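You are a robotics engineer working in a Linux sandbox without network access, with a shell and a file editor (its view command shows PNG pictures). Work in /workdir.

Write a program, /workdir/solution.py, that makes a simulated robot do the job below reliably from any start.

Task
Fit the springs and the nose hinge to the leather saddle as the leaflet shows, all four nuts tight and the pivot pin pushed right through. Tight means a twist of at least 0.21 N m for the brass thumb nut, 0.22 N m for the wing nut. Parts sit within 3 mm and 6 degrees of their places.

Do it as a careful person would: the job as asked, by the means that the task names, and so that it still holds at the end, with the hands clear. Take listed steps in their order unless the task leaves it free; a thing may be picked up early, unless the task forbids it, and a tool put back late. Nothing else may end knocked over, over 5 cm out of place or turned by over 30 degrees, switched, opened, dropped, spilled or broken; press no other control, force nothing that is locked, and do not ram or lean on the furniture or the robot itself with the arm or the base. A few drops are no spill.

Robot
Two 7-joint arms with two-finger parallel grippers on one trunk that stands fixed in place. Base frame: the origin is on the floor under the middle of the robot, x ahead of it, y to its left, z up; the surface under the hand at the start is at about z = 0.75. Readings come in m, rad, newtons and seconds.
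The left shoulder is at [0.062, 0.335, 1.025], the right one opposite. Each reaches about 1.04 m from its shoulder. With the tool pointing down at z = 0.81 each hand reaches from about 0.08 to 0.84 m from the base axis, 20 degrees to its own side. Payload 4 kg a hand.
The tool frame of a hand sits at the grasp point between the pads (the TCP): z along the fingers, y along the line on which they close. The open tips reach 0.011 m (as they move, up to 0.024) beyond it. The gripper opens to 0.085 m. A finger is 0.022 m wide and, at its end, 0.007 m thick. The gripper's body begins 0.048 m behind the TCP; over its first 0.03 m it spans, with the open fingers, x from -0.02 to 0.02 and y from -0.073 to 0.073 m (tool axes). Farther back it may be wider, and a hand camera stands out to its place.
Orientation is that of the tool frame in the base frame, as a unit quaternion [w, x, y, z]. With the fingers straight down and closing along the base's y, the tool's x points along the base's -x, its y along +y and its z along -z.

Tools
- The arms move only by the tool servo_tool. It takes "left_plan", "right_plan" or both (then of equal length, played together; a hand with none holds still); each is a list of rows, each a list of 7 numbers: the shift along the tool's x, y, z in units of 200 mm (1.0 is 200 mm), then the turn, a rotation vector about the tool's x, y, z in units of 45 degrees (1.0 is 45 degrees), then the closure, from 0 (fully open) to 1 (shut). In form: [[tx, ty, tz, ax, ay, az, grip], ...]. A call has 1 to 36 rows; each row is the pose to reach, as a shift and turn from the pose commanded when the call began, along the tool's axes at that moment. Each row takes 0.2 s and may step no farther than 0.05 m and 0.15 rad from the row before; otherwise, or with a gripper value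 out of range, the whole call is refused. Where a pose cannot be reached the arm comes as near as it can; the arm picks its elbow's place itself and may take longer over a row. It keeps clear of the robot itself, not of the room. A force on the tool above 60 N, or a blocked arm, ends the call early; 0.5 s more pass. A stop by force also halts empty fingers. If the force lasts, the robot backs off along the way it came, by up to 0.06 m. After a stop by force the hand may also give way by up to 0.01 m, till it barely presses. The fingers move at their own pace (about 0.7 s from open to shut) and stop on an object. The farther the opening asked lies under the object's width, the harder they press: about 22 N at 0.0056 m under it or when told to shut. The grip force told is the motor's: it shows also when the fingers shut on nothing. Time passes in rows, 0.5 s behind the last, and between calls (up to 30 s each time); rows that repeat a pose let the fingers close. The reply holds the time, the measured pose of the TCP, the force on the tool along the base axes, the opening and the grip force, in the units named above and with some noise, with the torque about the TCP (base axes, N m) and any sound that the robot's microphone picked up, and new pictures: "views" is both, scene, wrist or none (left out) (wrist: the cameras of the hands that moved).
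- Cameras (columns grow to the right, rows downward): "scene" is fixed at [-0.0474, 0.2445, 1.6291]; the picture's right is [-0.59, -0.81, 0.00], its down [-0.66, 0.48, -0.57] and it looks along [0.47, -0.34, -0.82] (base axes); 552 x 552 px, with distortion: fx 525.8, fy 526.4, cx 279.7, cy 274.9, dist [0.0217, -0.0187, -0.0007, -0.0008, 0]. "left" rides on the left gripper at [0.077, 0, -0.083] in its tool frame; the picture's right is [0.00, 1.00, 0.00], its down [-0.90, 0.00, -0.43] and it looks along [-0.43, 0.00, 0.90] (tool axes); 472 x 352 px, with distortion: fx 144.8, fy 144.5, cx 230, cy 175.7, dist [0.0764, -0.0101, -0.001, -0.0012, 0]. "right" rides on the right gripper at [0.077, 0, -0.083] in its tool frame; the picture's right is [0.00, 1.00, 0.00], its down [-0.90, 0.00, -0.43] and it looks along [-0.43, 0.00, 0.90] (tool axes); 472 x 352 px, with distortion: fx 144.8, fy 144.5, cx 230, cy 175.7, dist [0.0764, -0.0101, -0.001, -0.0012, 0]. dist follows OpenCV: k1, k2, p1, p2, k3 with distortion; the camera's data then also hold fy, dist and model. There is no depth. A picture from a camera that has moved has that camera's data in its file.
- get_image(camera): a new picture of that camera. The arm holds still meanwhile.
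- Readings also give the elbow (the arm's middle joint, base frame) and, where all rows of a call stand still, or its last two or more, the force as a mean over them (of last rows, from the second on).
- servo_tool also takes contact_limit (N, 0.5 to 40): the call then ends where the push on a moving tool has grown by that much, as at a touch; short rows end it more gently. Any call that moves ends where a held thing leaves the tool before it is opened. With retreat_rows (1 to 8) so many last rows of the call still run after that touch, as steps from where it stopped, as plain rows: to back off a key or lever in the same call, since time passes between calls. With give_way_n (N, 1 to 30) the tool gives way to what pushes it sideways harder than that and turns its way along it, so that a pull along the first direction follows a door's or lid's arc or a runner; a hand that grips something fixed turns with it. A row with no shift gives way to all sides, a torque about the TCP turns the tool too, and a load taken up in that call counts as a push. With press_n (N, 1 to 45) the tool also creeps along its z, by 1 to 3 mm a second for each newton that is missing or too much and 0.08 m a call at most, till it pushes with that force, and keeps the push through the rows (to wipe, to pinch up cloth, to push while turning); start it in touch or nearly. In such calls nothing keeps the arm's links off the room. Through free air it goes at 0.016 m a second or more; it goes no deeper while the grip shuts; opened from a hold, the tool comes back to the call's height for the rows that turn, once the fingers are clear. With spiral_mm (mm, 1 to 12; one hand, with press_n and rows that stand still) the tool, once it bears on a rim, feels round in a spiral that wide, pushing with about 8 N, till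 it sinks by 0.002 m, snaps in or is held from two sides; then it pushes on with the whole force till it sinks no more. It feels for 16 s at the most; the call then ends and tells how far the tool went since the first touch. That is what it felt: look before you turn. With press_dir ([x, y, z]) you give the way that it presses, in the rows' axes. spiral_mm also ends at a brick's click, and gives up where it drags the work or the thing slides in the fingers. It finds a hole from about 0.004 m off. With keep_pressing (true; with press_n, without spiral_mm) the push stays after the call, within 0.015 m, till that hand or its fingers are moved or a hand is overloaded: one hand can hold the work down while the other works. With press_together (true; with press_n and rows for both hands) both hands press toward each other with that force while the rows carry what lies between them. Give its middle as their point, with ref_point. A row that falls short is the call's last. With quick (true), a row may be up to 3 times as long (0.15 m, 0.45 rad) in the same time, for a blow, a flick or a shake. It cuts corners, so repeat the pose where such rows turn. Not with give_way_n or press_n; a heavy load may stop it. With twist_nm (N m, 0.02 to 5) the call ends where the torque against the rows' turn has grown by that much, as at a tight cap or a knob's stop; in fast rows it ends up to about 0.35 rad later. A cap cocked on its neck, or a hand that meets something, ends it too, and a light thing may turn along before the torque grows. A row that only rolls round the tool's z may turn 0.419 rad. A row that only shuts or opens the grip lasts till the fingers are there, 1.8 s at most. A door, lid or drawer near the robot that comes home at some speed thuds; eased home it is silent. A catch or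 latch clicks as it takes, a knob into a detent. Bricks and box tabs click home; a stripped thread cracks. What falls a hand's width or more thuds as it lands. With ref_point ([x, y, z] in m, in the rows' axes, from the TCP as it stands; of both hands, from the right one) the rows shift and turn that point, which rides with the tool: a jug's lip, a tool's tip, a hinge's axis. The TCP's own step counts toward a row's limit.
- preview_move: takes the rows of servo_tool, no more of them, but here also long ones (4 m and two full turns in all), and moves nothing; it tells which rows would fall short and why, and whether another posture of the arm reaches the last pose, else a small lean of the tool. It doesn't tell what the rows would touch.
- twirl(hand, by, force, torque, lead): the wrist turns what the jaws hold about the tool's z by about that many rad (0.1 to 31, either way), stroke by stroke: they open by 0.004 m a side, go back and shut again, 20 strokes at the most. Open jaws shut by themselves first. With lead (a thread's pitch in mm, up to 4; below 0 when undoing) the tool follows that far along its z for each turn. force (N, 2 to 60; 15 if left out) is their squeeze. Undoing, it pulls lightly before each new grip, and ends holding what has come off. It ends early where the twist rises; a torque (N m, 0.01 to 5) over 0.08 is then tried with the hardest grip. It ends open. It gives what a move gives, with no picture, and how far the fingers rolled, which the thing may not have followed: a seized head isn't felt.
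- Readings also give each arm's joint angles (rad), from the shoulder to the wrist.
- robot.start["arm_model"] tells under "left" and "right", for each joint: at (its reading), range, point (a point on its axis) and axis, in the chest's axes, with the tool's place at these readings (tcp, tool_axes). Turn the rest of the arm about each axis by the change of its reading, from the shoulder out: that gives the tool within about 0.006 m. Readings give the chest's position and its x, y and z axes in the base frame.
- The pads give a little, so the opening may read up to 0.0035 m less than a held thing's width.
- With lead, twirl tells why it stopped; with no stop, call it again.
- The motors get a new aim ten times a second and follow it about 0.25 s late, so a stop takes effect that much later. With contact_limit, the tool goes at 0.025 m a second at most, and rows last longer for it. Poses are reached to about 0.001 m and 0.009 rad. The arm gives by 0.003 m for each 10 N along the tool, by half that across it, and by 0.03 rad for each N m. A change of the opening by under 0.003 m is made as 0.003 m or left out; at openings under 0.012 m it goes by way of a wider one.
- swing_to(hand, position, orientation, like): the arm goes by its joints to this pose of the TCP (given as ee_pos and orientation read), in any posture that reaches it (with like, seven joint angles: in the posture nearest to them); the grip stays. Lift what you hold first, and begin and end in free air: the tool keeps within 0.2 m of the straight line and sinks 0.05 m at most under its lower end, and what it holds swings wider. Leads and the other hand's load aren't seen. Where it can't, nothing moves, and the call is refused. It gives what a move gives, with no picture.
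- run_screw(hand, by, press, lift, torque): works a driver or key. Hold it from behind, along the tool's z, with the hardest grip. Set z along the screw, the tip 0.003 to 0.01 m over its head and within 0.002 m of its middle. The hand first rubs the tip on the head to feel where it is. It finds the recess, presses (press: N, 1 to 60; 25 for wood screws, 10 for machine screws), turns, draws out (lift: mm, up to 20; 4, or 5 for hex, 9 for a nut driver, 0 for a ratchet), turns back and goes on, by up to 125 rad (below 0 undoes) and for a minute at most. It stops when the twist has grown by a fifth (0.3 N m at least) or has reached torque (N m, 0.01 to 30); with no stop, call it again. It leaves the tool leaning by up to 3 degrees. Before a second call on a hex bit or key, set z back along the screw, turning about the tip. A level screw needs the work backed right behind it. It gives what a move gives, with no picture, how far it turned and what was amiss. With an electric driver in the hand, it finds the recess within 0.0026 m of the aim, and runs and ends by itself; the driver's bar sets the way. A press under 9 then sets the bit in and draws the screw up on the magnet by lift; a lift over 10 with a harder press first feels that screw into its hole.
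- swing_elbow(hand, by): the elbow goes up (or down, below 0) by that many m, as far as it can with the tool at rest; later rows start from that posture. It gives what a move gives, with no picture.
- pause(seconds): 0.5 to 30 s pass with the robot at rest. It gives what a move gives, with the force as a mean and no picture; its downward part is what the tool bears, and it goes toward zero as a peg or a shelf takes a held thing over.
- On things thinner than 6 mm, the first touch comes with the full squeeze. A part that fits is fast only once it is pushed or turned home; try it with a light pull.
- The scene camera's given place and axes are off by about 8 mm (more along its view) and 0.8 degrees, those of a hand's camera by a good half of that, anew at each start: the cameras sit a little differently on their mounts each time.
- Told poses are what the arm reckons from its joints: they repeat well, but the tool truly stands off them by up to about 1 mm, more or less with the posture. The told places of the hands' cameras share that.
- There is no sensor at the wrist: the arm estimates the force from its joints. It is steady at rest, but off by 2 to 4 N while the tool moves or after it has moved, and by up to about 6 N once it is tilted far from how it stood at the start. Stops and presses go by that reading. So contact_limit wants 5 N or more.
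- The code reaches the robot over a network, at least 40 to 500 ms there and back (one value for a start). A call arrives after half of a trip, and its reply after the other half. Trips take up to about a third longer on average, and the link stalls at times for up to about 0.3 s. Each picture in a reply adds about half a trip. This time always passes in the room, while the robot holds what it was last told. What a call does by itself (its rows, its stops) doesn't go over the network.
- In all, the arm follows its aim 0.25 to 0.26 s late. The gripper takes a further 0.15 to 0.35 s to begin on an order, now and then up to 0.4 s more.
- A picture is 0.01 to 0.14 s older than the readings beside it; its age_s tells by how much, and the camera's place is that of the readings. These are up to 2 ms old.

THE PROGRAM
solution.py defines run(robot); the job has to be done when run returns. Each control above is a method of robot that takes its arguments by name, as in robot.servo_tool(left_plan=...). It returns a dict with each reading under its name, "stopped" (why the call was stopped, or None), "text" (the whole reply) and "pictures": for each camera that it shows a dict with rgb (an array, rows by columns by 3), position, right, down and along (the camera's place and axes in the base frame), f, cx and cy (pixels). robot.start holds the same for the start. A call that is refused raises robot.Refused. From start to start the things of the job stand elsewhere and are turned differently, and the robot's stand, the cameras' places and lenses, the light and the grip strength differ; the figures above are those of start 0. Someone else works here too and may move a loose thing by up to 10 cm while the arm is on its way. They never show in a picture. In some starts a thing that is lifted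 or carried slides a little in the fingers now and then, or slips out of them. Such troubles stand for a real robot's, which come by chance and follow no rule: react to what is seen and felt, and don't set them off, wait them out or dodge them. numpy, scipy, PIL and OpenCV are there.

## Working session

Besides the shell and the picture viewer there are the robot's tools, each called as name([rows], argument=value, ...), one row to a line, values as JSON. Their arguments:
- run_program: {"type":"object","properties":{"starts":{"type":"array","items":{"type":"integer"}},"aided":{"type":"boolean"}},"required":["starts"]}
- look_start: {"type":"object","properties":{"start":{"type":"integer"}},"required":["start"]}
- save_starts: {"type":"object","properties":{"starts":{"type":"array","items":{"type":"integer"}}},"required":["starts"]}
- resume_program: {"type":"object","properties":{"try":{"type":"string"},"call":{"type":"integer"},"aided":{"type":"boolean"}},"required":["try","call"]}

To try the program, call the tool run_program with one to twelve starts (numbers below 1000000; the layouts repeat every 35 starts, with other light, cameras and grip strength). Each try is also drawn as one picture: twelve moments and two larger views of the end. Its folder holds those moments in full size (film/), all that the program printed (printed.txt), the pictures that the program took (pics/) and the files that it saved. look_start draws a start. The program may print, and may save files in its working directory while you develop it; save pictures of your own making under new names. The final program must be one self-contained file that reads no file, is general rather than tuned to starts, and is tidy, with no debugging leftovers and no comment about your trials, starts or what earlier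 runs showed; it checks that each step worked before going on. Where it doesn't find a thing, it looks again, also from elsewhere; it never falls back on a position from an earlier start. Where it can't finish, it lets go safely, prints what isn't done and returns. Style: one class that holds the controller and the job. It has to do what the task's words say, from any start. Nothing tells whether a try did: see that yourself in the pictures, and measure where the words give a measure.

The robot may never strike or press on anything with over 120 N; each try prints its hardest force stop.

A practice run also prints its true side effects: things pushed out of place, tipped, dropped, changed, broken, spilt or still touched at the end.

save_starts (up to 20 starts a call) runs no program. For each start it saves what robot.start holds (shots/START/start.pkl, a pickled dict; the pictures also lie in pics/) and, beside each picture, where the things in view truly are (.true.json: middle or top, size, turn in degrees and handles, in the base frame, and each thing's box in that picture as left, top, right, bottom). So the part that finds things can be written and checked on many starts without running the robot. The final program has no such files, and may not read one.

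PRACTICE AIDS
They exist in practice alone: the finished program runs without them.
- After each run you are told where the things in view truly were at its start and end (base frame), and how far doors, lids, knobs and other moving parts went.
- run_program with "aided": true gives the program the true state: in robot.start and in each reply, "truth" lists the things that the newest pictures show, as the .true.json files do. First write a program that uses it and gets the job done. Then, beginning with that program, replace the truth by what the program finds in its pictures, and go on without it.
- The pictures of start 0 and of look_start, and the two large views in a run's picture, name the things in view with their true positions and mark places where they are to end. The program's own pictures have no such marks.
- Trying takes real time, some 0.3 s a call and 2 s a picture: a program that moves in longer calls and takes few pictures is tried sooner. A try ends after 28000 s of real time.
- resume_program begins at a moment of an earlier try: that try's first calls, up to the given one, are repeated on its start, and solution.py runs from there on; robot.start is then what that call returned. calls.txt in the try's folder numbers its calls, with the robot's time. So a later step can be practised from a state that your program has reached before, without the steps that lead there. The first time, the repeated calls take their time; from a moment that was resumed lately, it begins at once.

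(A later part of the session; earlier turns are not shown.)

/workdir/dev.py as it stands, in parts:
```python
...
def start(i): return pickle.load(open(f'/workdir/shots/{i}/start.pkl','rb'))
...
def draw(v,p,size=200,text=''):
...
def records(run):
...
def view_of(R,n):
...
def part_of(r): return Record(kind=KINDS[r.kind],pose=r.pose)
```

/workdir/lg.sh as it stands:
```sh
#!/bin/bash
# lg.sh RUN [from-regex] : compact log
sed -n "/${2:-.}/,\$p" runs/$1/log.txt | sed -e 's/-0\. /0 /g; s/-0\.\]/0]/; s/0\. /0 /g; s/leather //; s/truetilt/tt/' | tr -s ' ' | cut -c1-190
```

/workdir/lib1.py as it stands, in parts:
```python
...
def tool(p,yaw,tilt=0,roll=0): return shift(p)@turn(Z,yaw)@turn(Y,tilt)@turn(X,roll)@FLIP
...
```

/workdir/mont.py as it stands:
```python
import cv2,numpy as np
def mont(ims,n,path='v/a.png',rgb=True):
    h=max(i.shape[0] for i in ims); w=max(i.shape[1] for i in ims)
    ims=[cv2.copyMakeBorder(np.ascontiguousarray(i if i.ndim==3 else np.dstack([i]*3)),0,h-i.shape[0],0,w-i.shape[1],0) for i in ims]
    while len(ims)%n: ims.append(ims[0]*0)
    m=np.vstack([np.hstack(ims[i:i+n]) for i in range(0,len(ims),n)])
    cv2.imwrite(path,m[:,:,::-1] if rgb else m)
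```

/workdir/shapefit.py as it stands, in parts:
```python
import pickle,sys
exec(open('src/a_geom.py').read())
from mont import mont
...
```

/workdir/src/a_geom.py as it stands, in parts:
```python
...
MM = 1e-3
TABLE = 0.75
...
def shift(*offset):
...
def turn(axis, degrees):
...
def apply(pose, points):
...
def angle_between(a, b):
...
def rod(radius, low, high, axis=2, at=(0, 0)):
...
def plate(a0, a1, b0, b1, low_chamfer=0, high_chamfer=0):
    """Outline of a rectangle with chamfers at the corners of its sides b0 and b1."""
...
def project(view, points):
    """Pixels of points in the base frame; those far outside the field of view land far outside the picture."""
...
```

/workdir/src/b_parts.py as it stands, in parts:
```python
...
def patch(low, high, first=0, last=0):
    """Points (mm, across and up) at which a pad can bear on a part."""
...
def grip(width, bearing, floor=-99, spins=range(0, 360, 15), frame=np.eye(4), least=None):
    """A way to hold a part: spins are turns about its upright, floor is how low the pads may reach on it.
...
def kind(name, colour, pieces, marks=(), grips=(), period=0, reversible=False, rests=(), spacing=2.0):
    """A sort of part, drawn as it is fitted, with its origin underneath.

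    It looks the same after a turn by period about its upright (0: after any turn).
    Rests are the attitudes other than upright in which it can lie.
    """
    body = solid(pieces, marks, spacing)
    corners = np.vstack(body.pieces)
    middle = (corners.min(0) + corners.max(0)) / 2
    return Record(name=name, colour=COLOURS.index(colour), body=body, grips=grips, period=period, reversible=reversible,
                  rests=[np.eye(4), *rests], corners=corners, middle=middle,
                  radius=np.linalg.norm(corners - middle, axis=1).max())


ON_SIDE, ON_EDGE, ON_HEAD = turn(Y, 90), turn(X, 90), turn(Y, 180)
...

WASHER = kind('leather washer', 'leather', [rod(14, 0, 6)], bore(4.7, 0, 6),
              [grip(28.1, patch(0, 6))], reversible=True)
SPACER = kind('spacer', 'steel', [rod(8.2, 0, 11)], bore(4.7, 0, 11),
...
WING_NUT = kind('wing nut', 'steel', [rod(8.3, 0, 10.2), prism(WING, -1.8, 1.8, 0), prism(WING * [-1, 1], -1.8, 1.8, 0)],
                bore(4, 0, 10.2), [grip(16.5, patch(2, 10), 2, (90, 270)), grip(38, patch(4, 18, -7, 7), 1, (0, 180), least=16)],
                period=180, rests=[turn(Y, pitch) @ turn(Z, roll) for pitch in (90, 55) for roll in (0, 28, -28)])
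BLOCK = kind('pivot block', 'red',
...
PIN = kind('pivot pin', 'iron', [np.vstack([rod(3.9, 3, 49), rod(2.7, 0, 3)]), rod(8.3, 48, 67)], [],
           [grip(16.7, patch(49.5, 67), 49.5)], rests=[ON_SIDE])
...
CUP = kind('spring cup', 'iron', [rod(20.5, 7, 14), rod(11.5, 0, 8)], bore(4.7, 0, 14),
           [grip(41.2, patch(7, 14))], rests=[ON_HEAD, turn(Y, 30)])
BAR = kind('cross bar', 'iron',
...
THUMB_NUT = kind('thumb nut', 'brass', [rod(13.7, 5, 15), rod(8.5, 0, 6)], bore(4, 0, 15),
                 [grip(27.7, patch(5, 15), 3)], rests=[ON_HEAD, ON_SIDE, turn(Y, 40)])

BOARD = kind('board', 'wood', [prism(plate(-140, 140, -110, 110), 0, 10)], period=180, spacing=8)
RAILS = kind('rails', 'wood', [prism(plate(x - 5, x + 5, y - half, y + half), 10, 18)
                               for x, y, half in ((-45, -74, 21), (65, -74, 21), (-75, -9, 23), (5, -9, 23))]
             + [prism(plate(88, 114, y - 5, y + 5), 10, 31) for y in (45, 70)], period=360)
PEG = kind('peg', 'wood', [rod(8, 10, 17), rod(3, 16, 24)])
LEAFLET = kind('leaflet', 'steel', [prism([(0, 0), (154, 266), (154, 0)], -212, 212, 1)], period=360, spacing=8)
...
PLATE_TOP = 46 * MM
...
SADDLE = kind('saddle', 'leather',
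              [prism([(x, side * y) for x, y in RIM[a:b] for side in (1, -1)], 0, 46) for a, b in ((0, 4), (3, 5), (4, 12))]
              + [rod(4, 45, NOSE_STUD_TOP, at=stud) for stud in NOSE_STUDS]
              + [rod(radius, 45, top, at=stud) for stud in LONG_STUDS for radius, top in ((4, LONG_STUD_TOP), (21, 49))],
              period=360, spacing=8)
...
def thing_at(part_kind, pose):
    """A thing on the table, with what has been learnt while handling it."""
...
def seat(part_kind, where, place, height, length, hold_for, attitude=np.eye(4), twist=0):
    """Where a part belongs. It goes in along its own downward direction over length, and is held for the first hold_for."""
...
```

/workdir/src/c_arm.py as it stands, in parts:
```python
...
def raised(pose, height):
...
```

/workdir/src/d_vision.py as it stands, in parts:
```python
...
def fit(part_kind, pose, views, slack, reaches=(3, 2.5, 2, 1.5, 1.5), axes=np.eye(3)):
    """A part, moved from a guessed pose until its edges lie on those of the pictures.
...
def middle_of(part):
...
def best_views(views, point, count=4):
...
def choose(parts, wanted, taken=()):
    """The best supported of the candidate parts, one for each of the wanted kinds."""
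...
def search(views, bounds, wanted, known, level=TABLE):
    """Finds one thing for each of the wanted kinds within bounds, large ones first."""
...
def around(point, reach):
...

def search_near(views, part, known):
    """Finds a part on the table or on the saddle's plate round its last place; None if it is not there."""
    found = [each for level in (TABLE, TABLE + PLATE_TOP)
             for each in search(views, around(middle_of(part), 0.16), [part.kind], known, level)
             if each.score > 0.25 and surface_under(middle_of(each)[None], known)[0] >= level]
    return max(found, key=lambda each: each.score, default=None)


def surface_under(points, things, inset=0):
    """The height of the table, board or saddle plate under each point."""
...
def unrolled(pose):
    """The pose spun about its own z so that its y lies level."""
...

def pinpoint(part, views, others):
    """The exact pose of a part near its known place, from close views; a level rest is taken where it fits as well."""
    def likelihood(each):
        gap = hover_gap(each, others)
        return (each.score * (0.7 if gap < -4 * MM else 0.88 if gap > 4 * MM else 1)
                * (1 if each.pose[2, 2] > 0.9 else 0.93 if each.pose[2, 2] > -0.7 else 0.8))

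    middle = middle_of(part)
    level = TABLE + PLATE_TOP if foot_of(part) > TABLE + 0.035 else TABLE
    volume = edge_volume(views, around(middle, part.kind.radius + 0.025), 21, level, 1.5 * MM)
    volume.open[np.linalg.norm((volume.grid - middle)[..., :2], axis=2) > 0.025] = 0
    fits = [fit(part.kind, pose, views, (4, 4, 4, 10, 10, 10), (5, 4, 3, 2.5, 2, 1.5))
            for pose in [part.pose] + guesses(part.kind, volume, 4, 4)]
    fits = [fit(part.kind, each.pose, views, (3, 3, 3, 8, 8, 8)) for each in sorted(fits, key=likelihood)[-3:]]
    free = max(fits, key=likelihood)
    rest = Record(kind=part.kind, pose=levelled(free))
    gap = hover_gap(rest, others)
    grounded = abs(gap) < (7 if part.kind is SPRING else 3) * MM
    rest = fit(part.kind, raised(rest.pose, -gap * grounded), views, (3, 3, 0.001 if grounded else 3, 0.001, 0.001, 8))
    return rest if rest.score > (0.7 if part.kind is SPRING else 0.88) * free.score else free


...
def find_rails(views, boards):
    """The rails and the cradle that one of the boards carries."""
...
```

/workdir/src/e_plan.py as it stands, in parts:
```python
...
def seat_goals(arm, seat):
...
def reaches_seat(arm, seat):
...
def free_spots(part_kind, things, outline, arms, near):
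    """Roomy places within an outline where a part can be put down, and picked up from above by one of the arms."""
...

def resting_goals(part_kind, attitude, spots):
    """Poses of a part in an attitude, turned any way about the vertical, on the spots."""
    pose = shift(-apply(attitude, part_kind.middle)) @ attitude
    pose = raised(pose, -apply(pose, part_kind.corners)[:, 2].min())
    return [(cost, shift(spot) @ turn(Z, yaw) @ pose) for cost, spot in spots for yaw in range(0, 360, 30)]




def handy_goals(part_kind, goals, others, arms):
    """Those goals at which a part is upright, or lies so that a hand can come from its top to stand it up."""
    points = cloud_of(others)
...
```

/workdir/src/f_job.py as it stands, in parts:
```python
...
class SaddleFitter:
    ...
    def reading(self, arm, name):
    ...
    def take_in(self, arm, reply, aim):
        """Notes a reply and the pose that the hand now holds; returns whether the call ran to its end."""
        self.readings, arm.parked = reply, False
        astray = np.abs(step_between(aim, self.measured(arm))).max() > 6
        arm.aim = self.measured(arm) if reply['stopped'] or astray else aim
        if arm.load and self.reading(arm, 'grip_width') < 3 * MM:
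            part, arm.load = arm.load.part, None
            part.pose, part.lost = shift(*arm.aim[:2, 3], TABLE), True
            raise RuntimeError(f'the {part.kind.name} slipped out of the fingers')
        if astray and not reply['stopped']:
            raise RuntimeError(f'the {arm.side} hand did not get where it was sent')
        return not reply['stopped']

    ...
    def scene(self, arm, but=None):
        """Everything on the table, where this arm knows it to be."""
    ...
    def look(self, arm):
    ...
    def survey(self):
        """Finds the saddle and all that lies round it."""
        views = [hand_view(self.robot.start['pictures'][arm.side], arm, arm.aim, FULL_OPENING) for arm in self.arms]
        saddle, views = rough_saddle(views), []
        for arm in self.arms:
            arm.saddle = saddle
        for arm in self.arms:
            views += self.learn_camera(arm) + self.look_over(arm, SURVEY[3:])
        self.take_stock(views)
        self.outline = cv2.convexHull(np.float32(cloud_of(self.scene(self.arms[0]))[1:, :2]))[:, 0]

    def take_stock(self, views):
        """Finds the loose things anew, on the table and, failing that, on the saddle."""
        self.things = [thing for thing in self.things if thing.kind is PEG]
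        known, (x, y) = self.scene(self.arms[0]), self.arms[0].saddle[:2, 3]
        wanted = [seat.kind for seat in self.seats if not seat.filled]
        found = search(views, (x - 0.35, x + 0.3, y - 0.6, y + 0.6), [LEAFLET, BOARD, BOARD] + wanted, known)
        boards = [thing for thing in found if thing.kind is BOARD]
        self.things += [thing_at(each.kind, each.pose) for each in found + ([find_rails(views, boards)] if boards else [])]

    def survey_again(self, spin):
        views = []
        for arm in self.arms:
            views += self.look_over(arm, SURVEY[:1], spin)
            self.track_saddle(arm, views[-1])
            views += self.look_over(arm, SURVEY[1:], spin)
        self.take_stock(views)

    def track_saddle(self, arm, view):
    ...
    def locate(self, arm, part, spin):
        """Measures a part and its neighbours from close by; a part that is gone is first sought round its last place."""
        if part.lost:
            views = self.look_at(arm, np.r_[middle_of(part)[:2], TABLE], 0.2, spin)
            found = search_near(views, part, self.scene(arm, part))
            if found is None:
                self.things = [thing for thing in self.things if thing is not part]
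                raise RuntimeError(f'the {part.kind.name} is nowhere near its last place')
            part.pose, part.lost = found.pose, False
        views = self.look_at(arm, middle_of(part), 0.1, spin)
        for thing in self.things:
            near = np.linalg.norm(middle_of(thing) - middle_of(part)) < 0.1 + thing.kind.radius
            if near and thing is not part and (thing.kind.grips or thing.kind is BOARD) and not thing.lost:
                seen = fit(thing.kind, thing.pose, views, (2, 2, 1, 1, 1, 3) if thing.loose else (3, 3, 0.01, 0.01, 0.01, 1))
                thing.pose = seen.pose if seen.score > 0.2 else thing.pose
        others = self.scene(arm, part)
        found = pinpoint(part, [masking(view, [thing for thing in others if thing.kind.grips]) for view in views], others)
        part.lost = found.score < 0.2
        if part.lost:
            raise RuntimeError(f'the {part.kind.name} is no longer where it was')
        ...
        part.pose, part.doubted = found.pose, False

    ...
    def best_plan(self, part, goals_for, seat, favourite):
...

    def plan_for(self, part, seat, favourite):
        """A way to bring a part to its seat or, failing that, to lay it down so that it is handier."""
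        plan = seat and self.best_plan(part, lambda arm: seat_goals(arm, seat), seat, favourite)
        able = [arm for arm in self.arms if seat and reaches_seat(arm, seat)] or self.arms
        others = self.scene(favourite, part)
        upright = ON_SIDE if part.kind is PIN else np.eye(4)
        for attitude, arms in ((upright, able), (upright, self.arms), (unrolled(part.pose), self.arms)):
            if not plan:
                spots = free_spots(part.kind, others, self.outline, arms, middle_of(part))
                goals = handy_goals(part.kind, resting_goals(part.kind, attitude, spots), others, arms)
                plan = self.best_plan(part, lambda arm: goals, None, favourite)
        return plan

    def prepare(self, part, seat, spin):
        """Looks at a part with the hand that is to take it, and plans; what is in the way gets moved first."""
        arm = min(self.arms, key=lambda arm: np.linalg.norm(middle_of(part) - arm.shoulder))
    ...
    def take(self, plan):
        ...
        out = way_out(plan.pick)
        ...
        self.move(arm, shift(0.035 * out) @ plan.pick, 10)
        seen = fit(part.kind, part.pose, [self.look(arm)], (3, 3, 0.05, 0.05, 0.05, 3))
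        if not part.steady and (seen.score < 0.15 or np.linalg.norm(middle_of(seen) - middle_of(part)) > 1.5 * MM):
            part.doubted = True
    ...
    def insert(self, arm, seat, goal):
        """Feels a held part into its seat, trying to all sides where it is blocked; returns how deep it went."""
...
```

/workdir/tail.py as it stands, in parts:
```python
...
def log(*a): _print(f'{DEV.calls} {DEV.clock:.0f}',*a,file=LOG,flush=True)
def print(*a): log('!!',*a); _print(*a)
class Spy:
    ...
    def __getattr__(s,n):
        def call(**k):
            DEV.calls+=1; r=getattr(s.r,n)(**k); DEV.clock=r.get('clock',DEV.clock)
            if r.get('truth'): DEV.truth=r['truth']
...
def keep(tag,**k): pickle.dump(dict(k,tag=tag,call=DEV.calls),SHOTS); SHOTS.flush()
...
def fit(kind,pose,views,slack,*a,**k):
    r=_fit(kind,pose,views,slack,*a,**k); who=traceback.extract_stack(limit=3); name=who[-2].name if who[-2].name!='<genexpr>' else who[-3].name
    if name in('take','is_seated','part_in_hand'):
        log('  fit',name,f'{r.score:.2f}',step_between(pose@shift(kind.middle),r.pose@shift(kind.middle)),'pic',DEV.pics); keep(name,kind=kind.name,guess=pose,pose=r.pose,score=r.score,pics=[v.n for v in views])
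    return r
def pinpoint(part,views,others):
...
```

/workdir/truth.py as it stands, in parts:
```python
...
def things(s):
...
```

```bash
cd /workdir; cat >> dev.py <<'E'
def crop(v,point,half=30,size=240,text=''):
    c=project(v,np.array(point)*MM); k=size/2/half; im=cv2.warpAffine(v.picture['rgb'],np.array([[k,0,size/2-k*c[0]],[0,k,size/2-k*c[1]]]),(size,size),flags=cv2.INTER_CUBIC)
    cv2.putText(im,text or str(getattr(v,'n','')),(2,12),0,.42,(255,255,0)); return im
def rec_at(R,tag,pic): return [r for r in R if r.tag==tag and r.pics[-1]==pic]
E
cat > /tmp/d3.py <<'E'
import sys; sys.path.insert(0,'/workdir')
from dev import *
R=records('030_start2'); ims=[]
r=rec_at(R,'pinpoint',73)[0]; ims+=[draw(view_of(R,n),part_of(r),240) for n in r.pics+[74]]+[draw(view_of(R,74),part_of(rec_at(R,'take',74)[0]),240)]
ims+=[crop(view_of(R,n),[398,-320,768],20) for n in (75,77,134,135,136)]
for n in (19,45,51,60,66): r=rec_at(R,'part_in_hand',n)[0]; ims.append(draw(view_of(R,n),part_of(r),240,str(n)))
mont(ims,5)
E
python3 /tmp/d3.py
```

```text
(no output)
```

View /workdir/v/a.png

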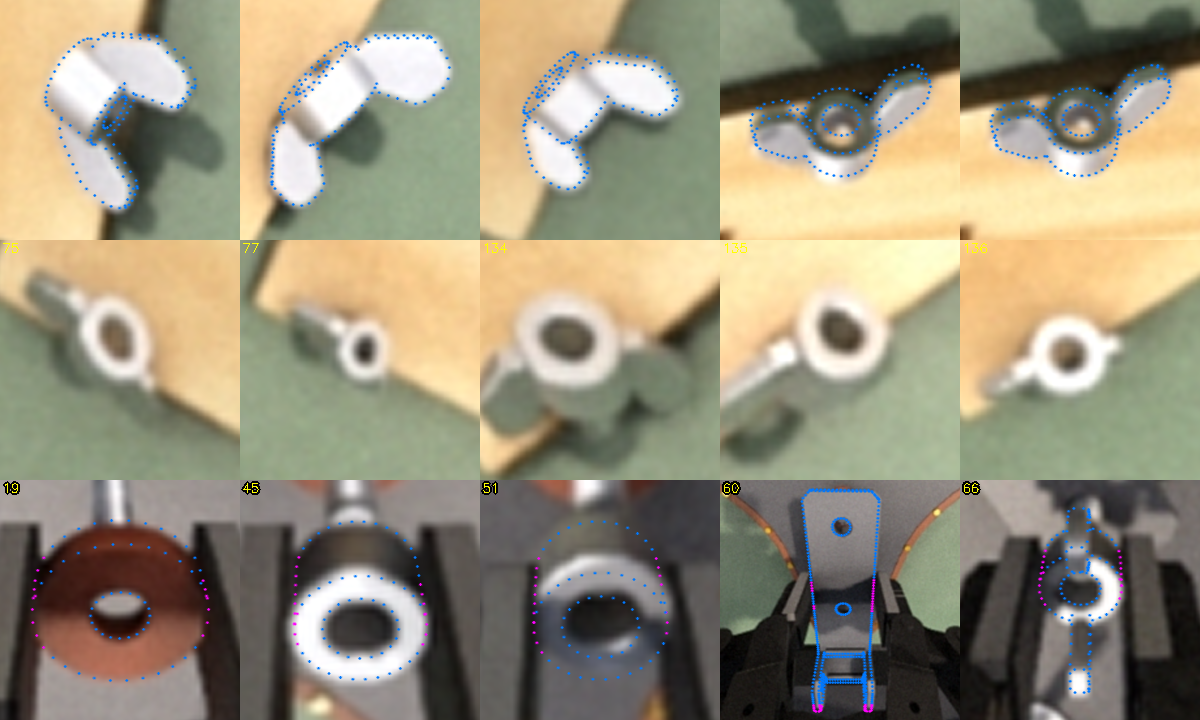

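```bash
cd /workdir && cat > ed.py <<'E'
def sub(f,a,b,n=1):
    f='/workdir/'+({'a':'src/a_geom.py','b':'src/b_parts.py','c':'src/c_arm.py','d':'src/d_vision.py','e':'src/e_plan.py','f':'src/f_job.py'}.get(f,f))
    s=open(f).read(); assert a in s,(f,a); open(f,'w').write(s.replace(a,b,n))
def redef(f,name,new):
    import re,glob
    f=glob.glob(f'/workdir/src/{f}_*.py')[0]; s=open(f).read()
    m=re.search(r'^( *)def '+name+r'\(.*?\n(?=\n+ {0,4}(?:def|#|@|class)(?<!     def)|\n\n[A-Z]|\Z)' if 0 else r'^( *)def '+name+r'\(',s,re.M); assert m,name
    ind=len(m.group(1)); e=re.compile(r'\n+(?= {0,%d}\S)|\n*\Z'%ind).search(s,m.end())
    open(f,'w').write(s[:m.start()]+new.strip('\n')+s[e.start():] if new else s[:m.start()]+s[e.end():])
E
python3 - <<'E'
from ed import *
sub('b',"[rod(14, 0, 6)]","[rod(13.75, 0, 6)]")
sub('b',"rests=[turn(Y, pitch) @ turn(Z, roll) for pitch in (90, 55) for roll in (0, 28, -28)])",
 "rests=[turn(Y, pitch) @ turn(Z, roll) for pitch in (90, 55) for roll in (0, 28, -28)] + [turn(Y, 135), ON_HEAD])")
sub('b',"rests=[ON_HEAD, turn(Y, 30)])","rests=[ON_SIDE, ON_HEAD, turn(Y, 30)])")
sub('b',"rests=[ON_HEAD, ON_SIDE, turn(Y, 40)]","rests=[ON_SIDE, ON_HEAD, turn(Y, 40)]")
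sub('b',"[grip(28.1, patch(0, 6))], reversible=True)","[grip(28.1, patch(0, 6))], reversible=True, rests=[turn(Y, 25)])")
sub('b',"    Rests are the attitudes other than upright in which it can lie.","    Rests are the attitudes other than upright in which it can lie; it is turned over by way of the first.")
redef('d','part_in_hand','''
def has_moved(part, view):
    """Whether one more picture speaks against a part's known place."""
    still = fit(part.kind, part.pose, [view], [0.2] * 6, (1.5, 1.5))
    seen = fit(part.kind, part.pose, [view], (3, 3, 0.05, 0.05, 0.05, 3), (5, 4, 3, 2, 1.5))
    return still.score < max(0.12, 0.5 * seen.score)


def part_in_hand(part_kind, pose, view):
    """The pose of a held part, which may have slid or turned between the pads; None if it is not made out."""
    fits = [fit(part_kind, raised(pose, -drop * MM), [view], (2, 1, 1, 0.3, 2, 0.3), axes=view.tool[:3, :3]) for drop in (0, 3, 6)]
    seen = max(fits, key=lambda each: each.score * (1.3 if each is fits[0] else 1))
    return seen.pose if seen.score > 0.2 else None
''')
sub('f','''        seen = fit(part.kind, part.pose, [self.look(arm)], (3, 3, 0.05, 0.05, 0.05, 3))
        if not part.steady and (seen.score < 0.15 or np.linalg.norm(middle_of(seen) - middle_of(part)) > 1.5 * MM):''','''        if not part.steady and has_moved(part, self.look(arm)):''')
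sub('f','''        if arm.load and self.reading(arm, 'grip_width') < 3 * MM:''','''        if 'left the tool' in (reply['stopped'] or ''):
            self.readings = self.robot.pause(seconds=1)
        if arm.load and self.reading(arm, 'grip_width') < 2 * MM:''')
redef('f','plan_for','''
    def plan_for(self, part, seat, favourite):
        """A way to bring a part to its seat or, failing that, to lay it down so that it is handier."""
        plan = seat and self.best_plan(part, lambda arm: seat_goals(arm, seat), seat, favourite)
        able = [arm for arm in self.arms if seat and reaches_seat(arm, seat)] or self.arms
        others = self.scene(favourite, part)
        upright = ON_SIDE if part.kind is PIN else np.eye(4)
        halfway = [(part.kind.rests[1], self.arms)] if part.pose[2, 2] < -0.3 and not part.kind.reversible else []
        for attitude, arms in ((upright, able), (upright, self.arms), *halfway, (part.pose, self.arms)):
            if not plan:
                spots = free_spots(part.kind, others, self.outline, arms, middle_of(part))
                goals = handy_goals(part.kind, resting_goals(part.kind, attitude, spots), others, arms)
                plan = self.best_plan(part, lambda arm: goals, None, favourite)
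        return plan
''')
redef('e','resting_goals','''
def resting_goals(part_kind, attitude, spots):
    """Poses of a part in an attitude, turned any way about the vertical, on the spots."""
    goals = []
    for spin in (0,) if part_kind.period == 360 or abs(attitude[2, 2]) > 0.999 else (0, 180):
        pose = (unrolled(attitude) if part_kind.period == 0 or part_kind is WING_NUT else attitude) @ turn(Z, spin)
        pose = shift(-apply(pose, part_kind.middle)) @ pose
        pose = raised(pose, -apply(pose, part_kind.corners)[:, 2].min())
        goals += [(cost, shift(spot) @ turn(Z, yaw) @ pose) for cost, spot in spots for yaw in range(0, 360, 30)]
    return sorted(goals, key=lambda goal: goal[0])
''')
redef('f','take_stock','''
    def take_stock(self, views):
        """Keeps the loose things that are still in their places, and seeks the others on the table and on the saddle."""
        wanted = [LEAFLET, BOARD, BOARD] + [seat.kind for seat in self.seats if not seat.filled]
        earlier, self.things = self.things, [thing for thing in self.things if thing.kind is PEG]
        for thing in earlier:
            near = best_views(views, middle_of(thing)) or views
            if thing.kind in wanted and not thing.lost and fit(thing.kind, thing.pose, near, [2] * 6).score > 0.25:
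                wanted.remove(thing.kind)
                self.things.append(thing)
        known, (x, y) = self.scene(self.arms[0]), self.arms[0].saddle[:2, 3]
        found = search_all(views, (x - 0.35, x + 0.3, y - 0.6, y + 0.6), wanted, known, on_saddle=bool(earlier))
        self.things += [thing_at(each.kind, each.pose) for each in found]
        boards = [thing for thing in self.things if thing.kind is BOARD]
        if boards:
            self.things.append(thing_at(RAILS, find_rails(views, boards).pose))
''')
redef('d','search_near','''
def search_all(views, bounds, wanted, known, on_saddle=True):
    """Finds the wanted kinds within bounds, on the table or on the saddle's plate."""
    found = search(views, bounds, wanted, known)
    parts = [each for each in wanted if each.grips]
    if on_saddle:
        saddle = next(thing for thing in known if thing.kind is SADDLE)
        found += [each for each in search(views, around(middle_of(saddle), 0.16), parts, known, TABLE + PLATE_TOP)
                  if surface_under(middle_of(each)[None], [saddle])[0] > TABLE]
    return [each for each in found if not each.kind.grips] + choose(found, parts)
''')
sub('f','''            found = search_near(views, part, self.scene(arm, part))
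            if found is None:''','''            found = search_all(views, around(middle_of(part), 0.17), [part.kind], self.scene(arm, part))
            if not found or found[0].score < 0.25:''')
sub('f',"part.pose, part.lost = found.pose, False","part.pose, part.lost = found[0].pose, False")
sub('tail.py',"in('take','is_seated','part_in_hand'):\n        log(","in('has_moved','is_seated','part_in_hand'):\n        if name=='is_seated': log(")
sub('tail.py',"'pic',DEV.pics); keep(name,","'pic',DEV.pics)\n        keep(name,")
sub('tail.py',"def pinpoint(part","""def part_in_hand(kind,pose,view):
    r=_pih(kind,pose,view); keep('inhand',kind=kind.name,guess=pose,pose=r,pics=[view.n],tool=view.tool)
    log('  inhand',None if r is None else np.r_[(apply(r,kind.middle)-apply(pose,kind.middle))@view.tool[:3,:3]*1e3,angle_between(r[:3,2],pose[:3,2])],'pic',DEV.pics); return r
def pinpoint(part""")
sub('tail.py',"            DEV.calls+=1;","            if time.time()-DEV.t0>5400: raise TimeoutError('dev time cap')\n            DEV.calls+=1;")
sub('tail.py',"def print(*a): log('!!',*a); _print(*a)","def print(*a): log('!!',*a)")
E
./build.sh dev; python3 -c "import solution"; rm -f log.txt views.pkl
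```

```text
(no output)
```

run_program(starts=[0,1,5,7,8,11,14,22], aided=true)

```text
start 0: the program ran to its end; ended at 1714 s after 659 calls; force stops 0; side effects: seat wing0 on the floor; picture: runs/031_start0/film.png
truly, at the start (base frame, m): coil spring middle [0.655, 0.037, 0.769], turned -90.0 degrees; spring cup middle [0.761, 0.066, 0.757], turned -172.0 degrees; thick leather washer middle [0.44, 0.12, 0.77], turned -90.0 degrees; coil spring middle [0.565, 0.114, 0.794], turned 123.0 degrees; spring cup middle [0.299, 0.14, 0.757], turned 141.0 degrees; thick leather washer middle [0.44, 0.055, 0.77], turned -90.0 degrees; spring cross bar middle [0.473, -0.56, 0.783], turned -11.0 degrees; thick leather washer middle [0.375, 0.12, 0.77], turned -90.0 degrees; hinge spacer middle [0.511, 0.128, 0.765], turned 155.0 degrees; thick leather washer middle [0.375, 0.055, 0.77], turned -90.0 degrees; hinge spacer middle [0.726, 0.149, 0.755], turned 16.0 degrees; nose hinge middle [0.493, -0.477, 0.782], turned -86.0 degrees; pivot block middle [0.622, -0.35, 0.787], turned -1.0 degrees; pivot pin middle [0.623, -0.413, 0.78], turned -86.0 degrees; brass thumb nut middle [0.575, 0.197, 0.767], turned -90.0 degrees; brass thumb nut middle [0.507, 0.197, 0.767], turned -90.0 degrees
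truly, at the end (base frame, m): coil spring middle [0.655, 0.037, 0.769], turned -90.0 degrees; spring cup middle [0.761, 0.066, 0.757], turned -172.0 degrees; thick leather washer middle [0.44, 0.12, 0.77], turned -90.0 degrees; coil spring middle [0.565, 0.114, 0.794], turned 123.0 degrees; spring cup middle [0.299, 0.14, 0.757], turned 141.0 degrees; thick leather washer middle [0.476, -0.169, 0.799], turned 30.0 degrees; spring cross bar middle [0.475, -0.565, 0.783], turned -10.0 degrees; thick leather washer middle [0.375, 0.12, 0.77], turned -90.0 degrees; nose hinge middle [0.421, -0.169, 0.827], turned -92.0 degrees; pivot block middle [0.621, -0.352, 0.787], turned 0.0 degrees; pivot pin middle [0.623, -0.415, 0.78], turned -85.0 degrees; brass thumb nut middle [0.575, 0.197, 0.767], turned -90.0 degrees; brass thumb nut middle [0.507, 0.197, 0.767], turned -90.0 degrees; wing nut middle [0.476, -0.17, 0.828], turned -67.0 degrees; rib board middle [0.528, -0.468, 0.765], turned -85.0 degrees; leather saddle middle [0.482, -0.17, 0.824], turned -90.0 degrees

start 1: the program ran to its end; ended at 935 s after 509 calls; force stops 0; side effects: none; picture: runs/031_start1/film.png
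truly, at the start (base frame, m): coil spring middle [0.691, 0.201, 0.784], turned -106.0 degrees; spring cup middle [0.369, 0.169, 0.758], turned -33.0 degrees; thick leather washer middle [0.49, 0.27, 0.77], turned -90.0 degrees; coil spring middle [0.638, 0.257, 0.794], turned -84.0 degrees; spring cup middle [0.735, 0.283, 0.757], turned -67.0 degrees; thick leather washer middle [0.49, 0.205, 0.77], turned -90.0 degrees; spring cross bar middle [0.698, -0.288, 0.766], turned -88.0 degrees; thick leather washer middle [0.425, 0.27, 0.77], turned -90.0 degrees; hinge spacer middle [0.429, 0.44, 0.755], turned 42.0 degrees; thick leather washer middle [0.425, 0.205, 0.77], turned -90.0 degrees; hinge spacer middle [0.791, 0.417, 0.755], turned 106.0 degrees; nose hinge middle [0.486, -0.357, 0.782], turned -90.0 degrees; pivot block middle [0.532, -0.19, 0.763], turned -81.0 degrees; pivot pin middle [0.62, -0.303, 0.78], turned -90.0 degrees; brass thumb nut middle [0.625, 0.347, 0.767], turned -90.0 degrees; brass thumb nut middle [0.557, 0.347, 0.767], turned -90.0 degrees
truly, at the end (base frame, m): coil spring middle [0.691, 0.201, 0.784], turned -106.0 degrees; spring cup middle [0.369, 0.169, 0.758], turned -33.0 degrees; thick leather washer middle [0.49, 0.27, 0.77], turned -90.0 degrees; coil spring middle [0.638, 0.257, 0.794], turned -84.0 degrees; spring cup middle [0.735, 0.283, 0.757], turned -67.0 degrees; thick leather washer middle [0.527, -0.02, 0.799], turned 97.0 degrees; spring cross bar middle [0.698, -0.288, 0.766], turned -88.0 degrees; thick leather washer middle [0.425, 0.27, 0.77], turned -90.0 degrees; hinge spacer middle [0.527, -0.019, 0.807], turned 129.0 degrees; thick leather washer middle [0.471, -0.02, 0.799], turned 14.0 degrees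; hinge spacer middle [0.471, -0.02, 0.807], turned 128.0 degrees; nose hinge middle [0.471, -0.02, 0.827], turned -90.0 degrees; pivot block middle [0.484, -0.157, 0.777], turned -1.0 degrees; pivot pin middle [0.62, -0.302, 0.78], turned -90.0 degrees; brass thumb nut middle [0.625, 0.347, 0.767], turned -90.0 degrees; brass thumb nut middle [0.557, 0.347, 0.767], turned -90.0 degrees

start 5: the program did not end by itself; ended at 88 s after 44 calls; force stops 0; side effects: none; picture: runs/031_start5/film.png
truly, at the start (base frame, m): coil spring middle [0.625, 0.155, 0.794], turned -90.0 degrees; spring cup middle [0.359, 0.317, 0.757], turned -97.0 degrees; thick leather washer middle [0.49, 0.22, 0.77], turned -90.0 degrees; coil spring middle [0.825, 0.113, 0.784], turned -99.0 degrees; spring cup middle [0.763, 0.087, 0.757], turned -87.0 degrees; thick leather washer middle [0.49, 0.155, 0.77], turned -90.0 degrees; spring cross bar middle [0.594, -0.517, 0.766], turned -3.0 degrees; thick leather washer middle [0.425, 0.22, 0.77], turned -90.0 degrees; hinge spacer middle [0.626, 0.345, 0.758], turned 1.0 degrees; thick leather washer middle [0.425, 0.155, 0.77], turned -90.0 degrees; hinge spacer middle [0.674, 0.208, 0.758], turned 87.0 degrees; nose hinge middle [0.469, -0.408, 0.782], turned 74.0 degrees; pivot block middle [0.585, -0.233, 0.777], turned 38.0 degrees; pivot pin middle [0.647, -0.325, 0.78], turned -90.0 degrees; brass thumb nut middle [0.625, 0.297, 0.767], turned -90.0 degrees; brass thumb nut middle [0.557, 0.297, 0.767], turned -90.0 degrees
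truly, at the end (base frame, m): coil spring middle [0.625, 0.155, 0.794], turned -90.0 degrees; spring cup middle [0.359, 0.317, 0.757], turned -97.0 degrees; thick leather washer middle [0.49, 0.22, 0.77], turned -90.0 degrees; coil spring middle [0.825, 0.113, 0.784], turned -99.0 degrees; spring cup middle [0.763, 0.087, 0.757], turned -87.0 degrees; thick leather washer middle [0.49, 0.155, 0.77], turned -90.0 degrees; spring cross bar middle [0.594, -0.517, 0.766], turned -3.0 degrees; thick leather washer middle [0.425, 0.22, 0.77], turned -90.0 degrees; hinge spacer middle [0.626, 0.345, 0.758], turned 1.0 degrees; thick leather washer middle [0.425, 0.155, 0.77], turned -90.0 degrees; hinge spacer middle [0.674, 0.208, 0.758], turned 87.0 degrees; nose hinge middle [0.469, -0.408, 0.782], turned 74.0 degrees; pivot block middle [0.585, -0.233, 0.777], turned 38.0 degrees; pivot pin middle [0.647, -0.325, 0.78], turned -90.0 degrees; brass thumb nut middle [0.625, 0.297, 0.767], turned -90.0 degrees; brass thumb nut middle [0.557, 0.297, 0.767], turned -90.0 degrees

start 7: the program ran to its end; ended at 1070 s after 542 calls; force stops 0; side effects: none; picture: runs/031_start7/film.png
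truly, at the start (base frame, m): coil spring middle [0.693, 0.142, 0.794], turned -88.0 degrees; spring cup middle [0.683, 0.407, 0.757], turned -22.0 degrees; thick leather washer middle [0.556, 0.203, 0.77], turned -88.0 degrees; coil spring middle [0.851, 0.169, 0.784], turned -160.0 degrees; spring cup middle [0.594, 0.424, 0.757], turned 67.0 degrees; thick leather washer middle [0.558, 0.138, 0.77], turned -88.0 degrees; spring cross bar middle [0.584, -0.536, 0.766], turned -1.0 degrees; thick leather washer middle [0.491, 0.201, 0.77], turned -88.0 degrees; hinge spacer middle [0.677, 0.24, 0.765], turned 2.0 degrees; thick leather washer middle [0.493, 0.136, 0.77], turned -88.0 degrees; hinge spacer middle [0.762, 0.202, 0.755], turned 94.0 degrees; nose hinge middle [0.62, -0.42, 0.782], turned -91.0 degrees; pivot block middle [0.533, -0.254, 0.777], turned 90.0 degrees; pivot pin middle [0.755, -0.367, 0.78], turned -91.0 degrees; brass thumb nut middle [0.689, 0.284, 0.767], turned -88.0 degrees; brass thumb nut middle [0.621, 0.282, 0.767], turned -88.0 degrees
truly, at the end (base frame, m): coil spring middle [0.693, 0.142, 0.794], turned -88.0 degrees; spring cup middle [0.683, 0.407, 0.757], turned -22.0 degrees; thick leather washer middle [0.556, 0.203, 0.77], turned -88.0 degrees; coil spring middle [0.851, 0.169, 0.784], turned -160.0 degrees; spring cup middle [0.594, 0.424, 0.757], turned 67.0 degrees; thick leather washer middle [0.628, -0.07, 0.799], turned -144.0 degrees; spring cross bar middle [0.584, -0.536, 0.766], turned -1.0 degrees; thick leather washer middle [0.491, 0.201, 0.77], turned -88.0 degrees; hinge spacer middle [0.572, -0.07, 0.807], turned 75.0 degrees; thick leather washer middle [0.572, -0.07, 0.799], turned -40.0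 degrees; hinge spacer middle [0.627, -0.071, 0.807], turned 36.0 degrees; nose hinge middle [0.572, -0.07, 0.827], turned -91.0 degrees; pivot block middle [0.533, -0.254, 0.777], turned 90.0 degrees; pivot pin middle [0.755, -0.367, 0.78], turned -91.0 degrees; brass thumb nut middle [0.689, 0.284, 0.767], turned -88.0 degrees; brass thumb nut middle [0.621, 0.282, 0.767], turned -88.0 degrees

start 8: the program did not end by itself; ended at 93 s after 44 calls; force stops 0; side effects: none; picture: runs/031_start8/film.png
truly, at the start (base frame, m): coil spring middle [0.685, 0.074, 0.794], turned 12.0 degrees; spring cup middle [0.509, 0.048, 0.758], turned -81.0 degrees; thick leather washer middle [0.54, 0.17, 0.77], turned -90.0 degrees; coil spring middle [0.77, 0.172, 0.784], turned -60.0 degrees; spring cup middle [0.768, 0.29, 0.757], turned 158.0 degrees; thick leather washer middle [0.54, 0.105, 0.77], turned -90.0 degrees; spring cross bar middle [0.554, -0.55, 0.775], turned 167.0 degrees; thick leather washer middle [0.475, 0.17, 0.77], turned -90.0 degrees; hinge spacer middle [0.401, 0.227, 0.755], turned 151.0 degrees; thick leather washer middle [0.475, 0.105, 0.77], turned -90.0 degrees; hinge spacer middle [0.424, 0.073, 0.758], turned 91.0 degrees; nose hinge middle [0.537, -0.424, 0.782], turned -80.0 degrees; pivot block middle [0.403, -0.17, 0.777], turned -165.0 degrees; pivot pin middle [0.64, -0.347, 0.78], turned -71.0 degrees; brass thumb nut middle [0.675, 0.247, 0.767], turned -90.0 degrees; brass thumb nut middle [0.607, 0.247, 0.767], turned -90.0 degrees
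truly, at the end (base frame, m): coil spring middle [0.685, 0.074, 0.794], turned 12.0 degrees; spring cup middle [0.509, 0.048, 0.758], turned -81.0 degrees; thick leather washer middle [0.54, 0.17, 0.77], turned -90.0 degrees; coil spring middle [0.77, 0.172, 0.784], turned -60.0 degrees; spring cup middle [0.768, 0.29, 0.757], turned 158.0 degrees; thick leather washer middle [0.54, 0.105, 0.77], turned -90.0 degrees; spring cross bar middle [0.554, -0.55, 0.775], turned 167.0 degrees; thick leather washer middle [0.475, 0.17, 0.77], turned -90.0 degrees; hinge spacer middle [0.401, 0.227, 0.755], turned 151.0 degrees; thick leather washer middle [0.475, 0.105, 0.77], turned -90.0 degrees; hinge spacer middle [0.424, 0.073, 0.758], turned 91.0 degrees; nose hinge middle [0.537, -0.424, 0.782], turned -80.0 degrees; pivot block middle [0.403, -0.17, 0.777], turned -165.0 degrees; pivot pin middle [0.64, -0.347, 0.78], turned -71.0 degrees; brass thumb nut middle [0.675, 0.247, 0.767], turned -90.0 degrees; brass thumb nut middle [0.607, 0.247, 0.767], turned -90.0 degrees

start 11: the program ran to its end; ended at 3299 s after 1486 calls; force stops 0; side effects: none; picture: runs/031_start11/film.png
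truly, at the start (base frame, m): coil spring middle [0.646, 0.17, 0.784], turned -15.0 degrees; spring cup middle [0.514, 0.214, 0.767], turned 60.0 degrees; thick leather washer middle [0.4, 0.187, 0.77], turned -87.0 degrees; coil spring middle [0.725, 0.275, 0.784], turned -75.0 degrees; spring cup middle [0.517, 0.412, 0.757], turned 89.0 degrees; thick leather washer middle [0.404, 0.122, 0.77], turned -87.0 degrees; spring cross bar middle [0.372, -0.418, 0.779], turned -7.0 degrees; thick leather washer middle [0.335, 0.183, 0.77], turned -87.0 degrees; hinge spacer middle [0.519, 0.366, 0.755], turned 94.0 degrees; thick leather washer middle [0.339, 0.118, 0.77], turned -87.0 degrees; hinge spacer middle [0.418, 0.403, 0.755], turned 6.0 degrees; nose hinge middle [0.459, -0.369, 0.782], turned -101.0 degrees; pivot block middle [0.67, -0.35, 0.774], turned 171.0 degrees; pivot pin middle [0.601, -0.341, 0.78], turned -101.0 degrees; brass thumb nut middle [0.53, 0.272, 0.767], turned -87.0 degrees; brass thumb nut middle [0.462, 0.268, 0.767], turned -87.0 degrees
truly, at the end (base frame, m): coil spring middle [0.556, 0.005, 0.833], turned -88.0 degrees; spring cup middle [0.554, -0.144, 0.868], turned 33.0 degrees; coil spring middle [0.554, -0.145, 0.833], turned 11.0 degrees; spring cup middle [0.555, 0.005, 0.868], turned 150.0 degrees; spring cross bar middle [0.555, -0.07, 0.897], turned -90.0 degrees; nose hinge middle [0.422, -0.068, 0.827], turned -92.0 degrees; pivot block middle [0.367, -0.066, 0.844], turned -93.0 degrees; pivot pin middle [0.366, -0.072, 0.829], turned -92.0 degrees; brass thumb nut middle [0.539, 0.267, 0.767], turned 57.0 degrees; brass thumb nut middle [0.463, 0.267, 0.767], turned 142.0 degrees; wing nut middle [0.477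, -0.069, 0.828], turned 124.0 degrees; wing nut middle [0.421, -0.069, 0.828], turned 178.0 degrees; peg board middle [0.435, 0.194, 0.76], turned -87.0 degrees; leather saddle middle [0.483, -0.069, 0.824], turned -90.0 degrees; rib board middle [0.495, -0.366, 0.765], turned -101.0 degrees

start 14: the program ran to its end; ended at 1168 s after 542 calls; force stops 0; side effects: none; picture: runs/031_start14/film.png
truly, at the start (base frame, m): coil spring middle [0.709, 0.121, 0.784], turned 161.0 degrees; spring cup middle [0.476, 0.331, 0.757], turned 106.0 degrees; thick leather washer middle [0.49, 0.17, 0.77], turned -90.0 degrees; coil spring middle [0.652, 0.181, 0.794], turned 5.0 degrees; spring cup middle [0.367, 0.218, 0.758], turned 178.0 degrees; thick leather washer middle [0.49, 0.105, 0.77], turned -90.0 degrees; spring cross bar middle [0.63, -0.539, 0.776], turned -78.0 degrees; thick leather washer middle [0.425, 0.17, 0.77], turned -90.0 degrees; hinge spacer middle [0.355, 0.145, 0.755], turned -153.0 degrees; thick leather washer middle [0.425, 0.105, 0.77], turned -90.0 degrees; hinge spacer middle [0.593, 0.342, 0.755], turned 54.0 degrees; nose hinge middle [0.49, -0.432, 0.782], turned -92.0 degrees; pivot block middle [0.84, -0.338, 0.777], turned 131.0 degrees; pivot pin middle [0.626, -0.382, 0.78], turned -92.0 degrees; brass thumb nut middle [0.625, 0.247, 0.767], turned -90.0 degrees; brass thumb nut middle [0.557, 0.247, 0.767], turned -90.0 degrees
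truly, at the end (base frame, m): coil spring middle [0.709, 0.121, 0.784], turned 161.0 degrees; spring cup middle [0.367, 0.218, 0.758], turned 178.0 degrees; thick leather washer middle [0.527, -0.12, 0.799], turned 24.0 degrees; spring cross bar middle [0.629, -0.538, 0.776], turned -78.0 degrees; hinge spacer middle [0.527, -0.12, 0.807], turned -19.0 degrees; thick leather washer middle [0.471, -0.119, 0.799], turned -116.0 degrees; hinge spacer middle [0.472, -0.12, 0.807], turned -106.0 degrees; nose hinge middle [0.472, -0.12, 0.827], turned -91.0 degrees; pivot block middle [0.84, -0.338, 0.777], turned 131.0 degrees; pivot pin middle [0.622, -0.381, 0.78], turned -91.0 degrees; wing nut middle [0.359, -0.267, 0.757], turned -36.0 degrees; wing nut middle [0.527, -0.12, 0.828], turned -74.0 degrees; rib board middle [0.522, -0.423, 0.765], turned -91.0 degrees; leather saddle middle [0.533, -0.12, 0.824], turned -90.0 degrees

start 22: the program ran to its end; ended at 1267 s after 657 calls; force stops 0; side effects: none; picture: runs/031_start22/film.png
truly, at the start (base frame, m): coil spring middle [0.739, 0.044, 0.794], turned 120.0 degrees; spring cup middle [0.642, 0.0, 0.762], turned -95.0 degrees; thick leather washer middle [0.572, 0.11, 0.77], turned -87.0 degrees; coil spring middle [0.87, 0.118, 0.784], turned 12.0 degrees; spring cup middle [0.662, 0.283, 0.757], turned -3.0 degrees; thick leather washer middle [0.575, 0.045, 0.77], turned -87.0 degrees; spring cross bar middle [0.661, -0.656, 0.771], turned -44.0 degrees; thick leather washer middle [0.507, 0.107, 0.77], turned -87.0 degrees; hinge spacer middle [0.445, -0.068, 0.755], turned -134.0 degrees; thick leather washer middle [0.51, 0.042, 0.77], turned -87.0 degrees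; hinge spacer middle [0.807, 0.121, 0.755], turned 47.0 degrees; nose hinge middle [0.635, -0.49, 0.782], turned -106.0 degrees; pivot block middle [0.464, -0.437, 0.777], turned -58.0 degrees; pivot pin middle [0.779, -0.475, 0.78], turned -106.0 degrees; brass thumb nut middle [0.703, 0.194, 0.767], turned -87.0 degrees; brass thumb nut middle [0.635, 0.19, 0.767], turned -87.0 degrees
truly, at the end (base frame, m): coil spring middle [0.739, 0.044, 0.794], turned 120.0 degrees; spring cup middle [0.642, 0.0, 0.762], turned -95.0 degrees; thick leather washer middle [0.572, 0.11, 0.77], turned -87.0 degrees; coil spring middle [0.87, 0.118, 0.784], turned 12.0 degrees; spring cup middle [0.662, 0.283, 0.757], turned -3.0 degrees; thick leather washer middle [0.626, -0.17, 0.799], turned -91.0 degrees; spring cross bar middle [0.662, -0.656, 0.771], turned -44.0 degrees; thick leather washer middle [0.507, 0.107, 0.77], turned -87.0 degrees; hinge spacer middle [0.627, -0.169, 0.807], turned 22.0 degrees; thick leather washer middle [0.571, -0.169, 0.799], turned -47.0 degrees; hinge spacer middle [0.571, -0.169, 0.807], turned 100.0 degrees; nose hinge middle [0.572, -0.17, 0.827], turned -91.0 degrees; pivot block middle [0.464, -0.437, 0.777], turned -58.0 degrees; pivot pin middle [0.778, -0.475, 0.78], turned -106.0 degrees; brass thumb nut middle [0.703, 0.194, 0.767], turned -87.0 degrees; brass thumb nut middle [0.635, 0.19, 0.767], turned -87.0 degrees
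```

```bash
cd /workdir; cat > sm.sh <<'E'
#!/bin/bash
# sm.sh NNN : setbacks of all runs of a batch
for d in runs/$1_*; do echo "== ${d#runs/} grip $(grep -m1 held $d/log.txt | awk '{print $5}') $(tail -1 $d/log.txt)"; grep -E '!!|Error' $d/log.txt | grep -v "Not done" | sed -e 's/ [0-9]* !! / /; s/ on the / /; s/ stud//; s/leather //g; s/: the /: /' | cut -c1-${2:-110}; done
E
chmod +x sm.sh; ./sm.sh 031
```

```text
== 031_start0 grip 21.7 659 1714 END real 2314
310 wing nut front nose: right hand did not get where it was sent.
311 While withdrawing: right hand did not get where it was sent.
321 wing nut front nose: wing nut is no longer where it was.
331 wing nut front nose: wing nut is nowhere near its last place.
385 wing nut front nose: wing nut is no longer where it was.
395 wing nut front nose: wing nut is nowhere near its last place.
659 Giving up: wing nut front nose could not be fitted.
== 031_start1 grip 41.3 509 935 END real 1343
248 wing nut rear nose: it found no way there; nothing moved.
266 wing nut rear nose: wing nut is no longer where it was.
299 wing nut rear nose: it found no way there; nothing moved.
352 wing nut rear nose: there is no way to take the wing nut.
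371 wing nut rear nose: there is no way to take the wing nut.
390 wing nut rear nose: there is no way to take the wing nut.
409 wing nut rear nose: there is no way to take the wing nut.
508 Giving up: wing nut rear nose could not be fitted.
== 031_start11 grip 21.6 1486 3299 END real 4743
568 pivot block in the clevis: pivot block in the clevis does not go in.
571 While withdrawing: it found no way there; nothing moved.
581 pivot block in the clevis: pivot block is no longer where it was.
590 While withdrawing: right hand was stopped on its way.
623 pivot block in the clevis: saddle is not to be seen.
652 pivot block in the clevis: it found no way there; nothing moved.
833 pivot block in the clevis: pivot block in the clevis does not go in.
944 spring right long: spring is no longer where it was.
954 spring right long: spring is nowhere near its last place.
1485 Giving up: thumb nut right long could not be fitted.
== 031_start14 grip 41.2 542 1168 END real 1745
319 wing nut front nose: it found no way there; nothing moved.
344 wing nut front nose: fingers did not close properly on the wing nut.
355 wing nut front nose: wing nut is no longer where it was.
407 wing nut front nose: there is no way to take the wing nut.
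426 wing nut front nose: there is no way to take the wing nut.
445 wing nut front nose: there is no way to take the wing nut.
464 wing nut front nose: there is no way to take the wing nut.
483 wing nut front nose: there is no way to take the wing nut.
502 wing nut front nose: there is no way to take the wing nut.
521 wing nut front nose: there is no way to take the wing nut.
540 wing nut front nose: there is no way to take the wing nut.
541 Giving up: wing nut front nose could not be fitted.
== 031_start22 grip 26.8 657 1267 END real 1852
117 spacer rear nose: spacer slipped out of the fingers.
140 spacer rear nose: spacer seems to have moved.
268 wing nut rear nose: fingers did not close properly on the wing nut.
291 wing nut rear nose: fingers did not close properly on the wing nut.
314 wing nut rear nose: fingers did not close properly on the wing nut.
446 wing nut front nose: there is no way to take the wing nut.
465 wing nut front nose: there is no way to take the wing nut.
484 wing nut front nose: there is no way to take the wing nut.
503 wing nut front nose: there is no way to take the wing nut.
522 wing nut front nose: there is no way to take the wing nut.
541 wing nut front nose: there is no way to take the wing nut.
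560 wing nut front nose: there is no way to take the wing nut.
579 wing nut front nose: there is no way to take the wing nut.
598 wing nut front nose: there is no way to take the wing nut.
617 wing nut front nose: there is no way to take the wing nut.
636 wing nut front nose: there is no way to take the wing nut.
655 wing nut front nose: there is no way to take the wing nut.
656 Giving up: wing nut front nose could not be fitted.
== 031_start5 grip  
== 031_start7 grip 43.9 542 1070 END real 1661
306 wing nut front nose: it found no way there; nothing moved.
335 wing nut front nose: it found no way there; nothing moved.
388 wing nut front nose: there is no way to take the wing nut.
407 wing nut front nose: there is no way to take the wing nut.
426 wing nut front nose: there is no way to take the wing nut.
445 wing nut front nose: there is no way to take the wing nut.
464 wing nut front nose: there is no way to take the wing nut.
483 wing nut front nose: there is no way to take the wing nut.
502 wing nut front nose: there is no way to take the wing nut.
521 wing nut front nose: there is no way to take the wing nut.
540 wing nut front nose: there is no way to take the wing nut.
541 Giving up: wing nut front nose could not be fitted.
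== 031_start8 grip  
```

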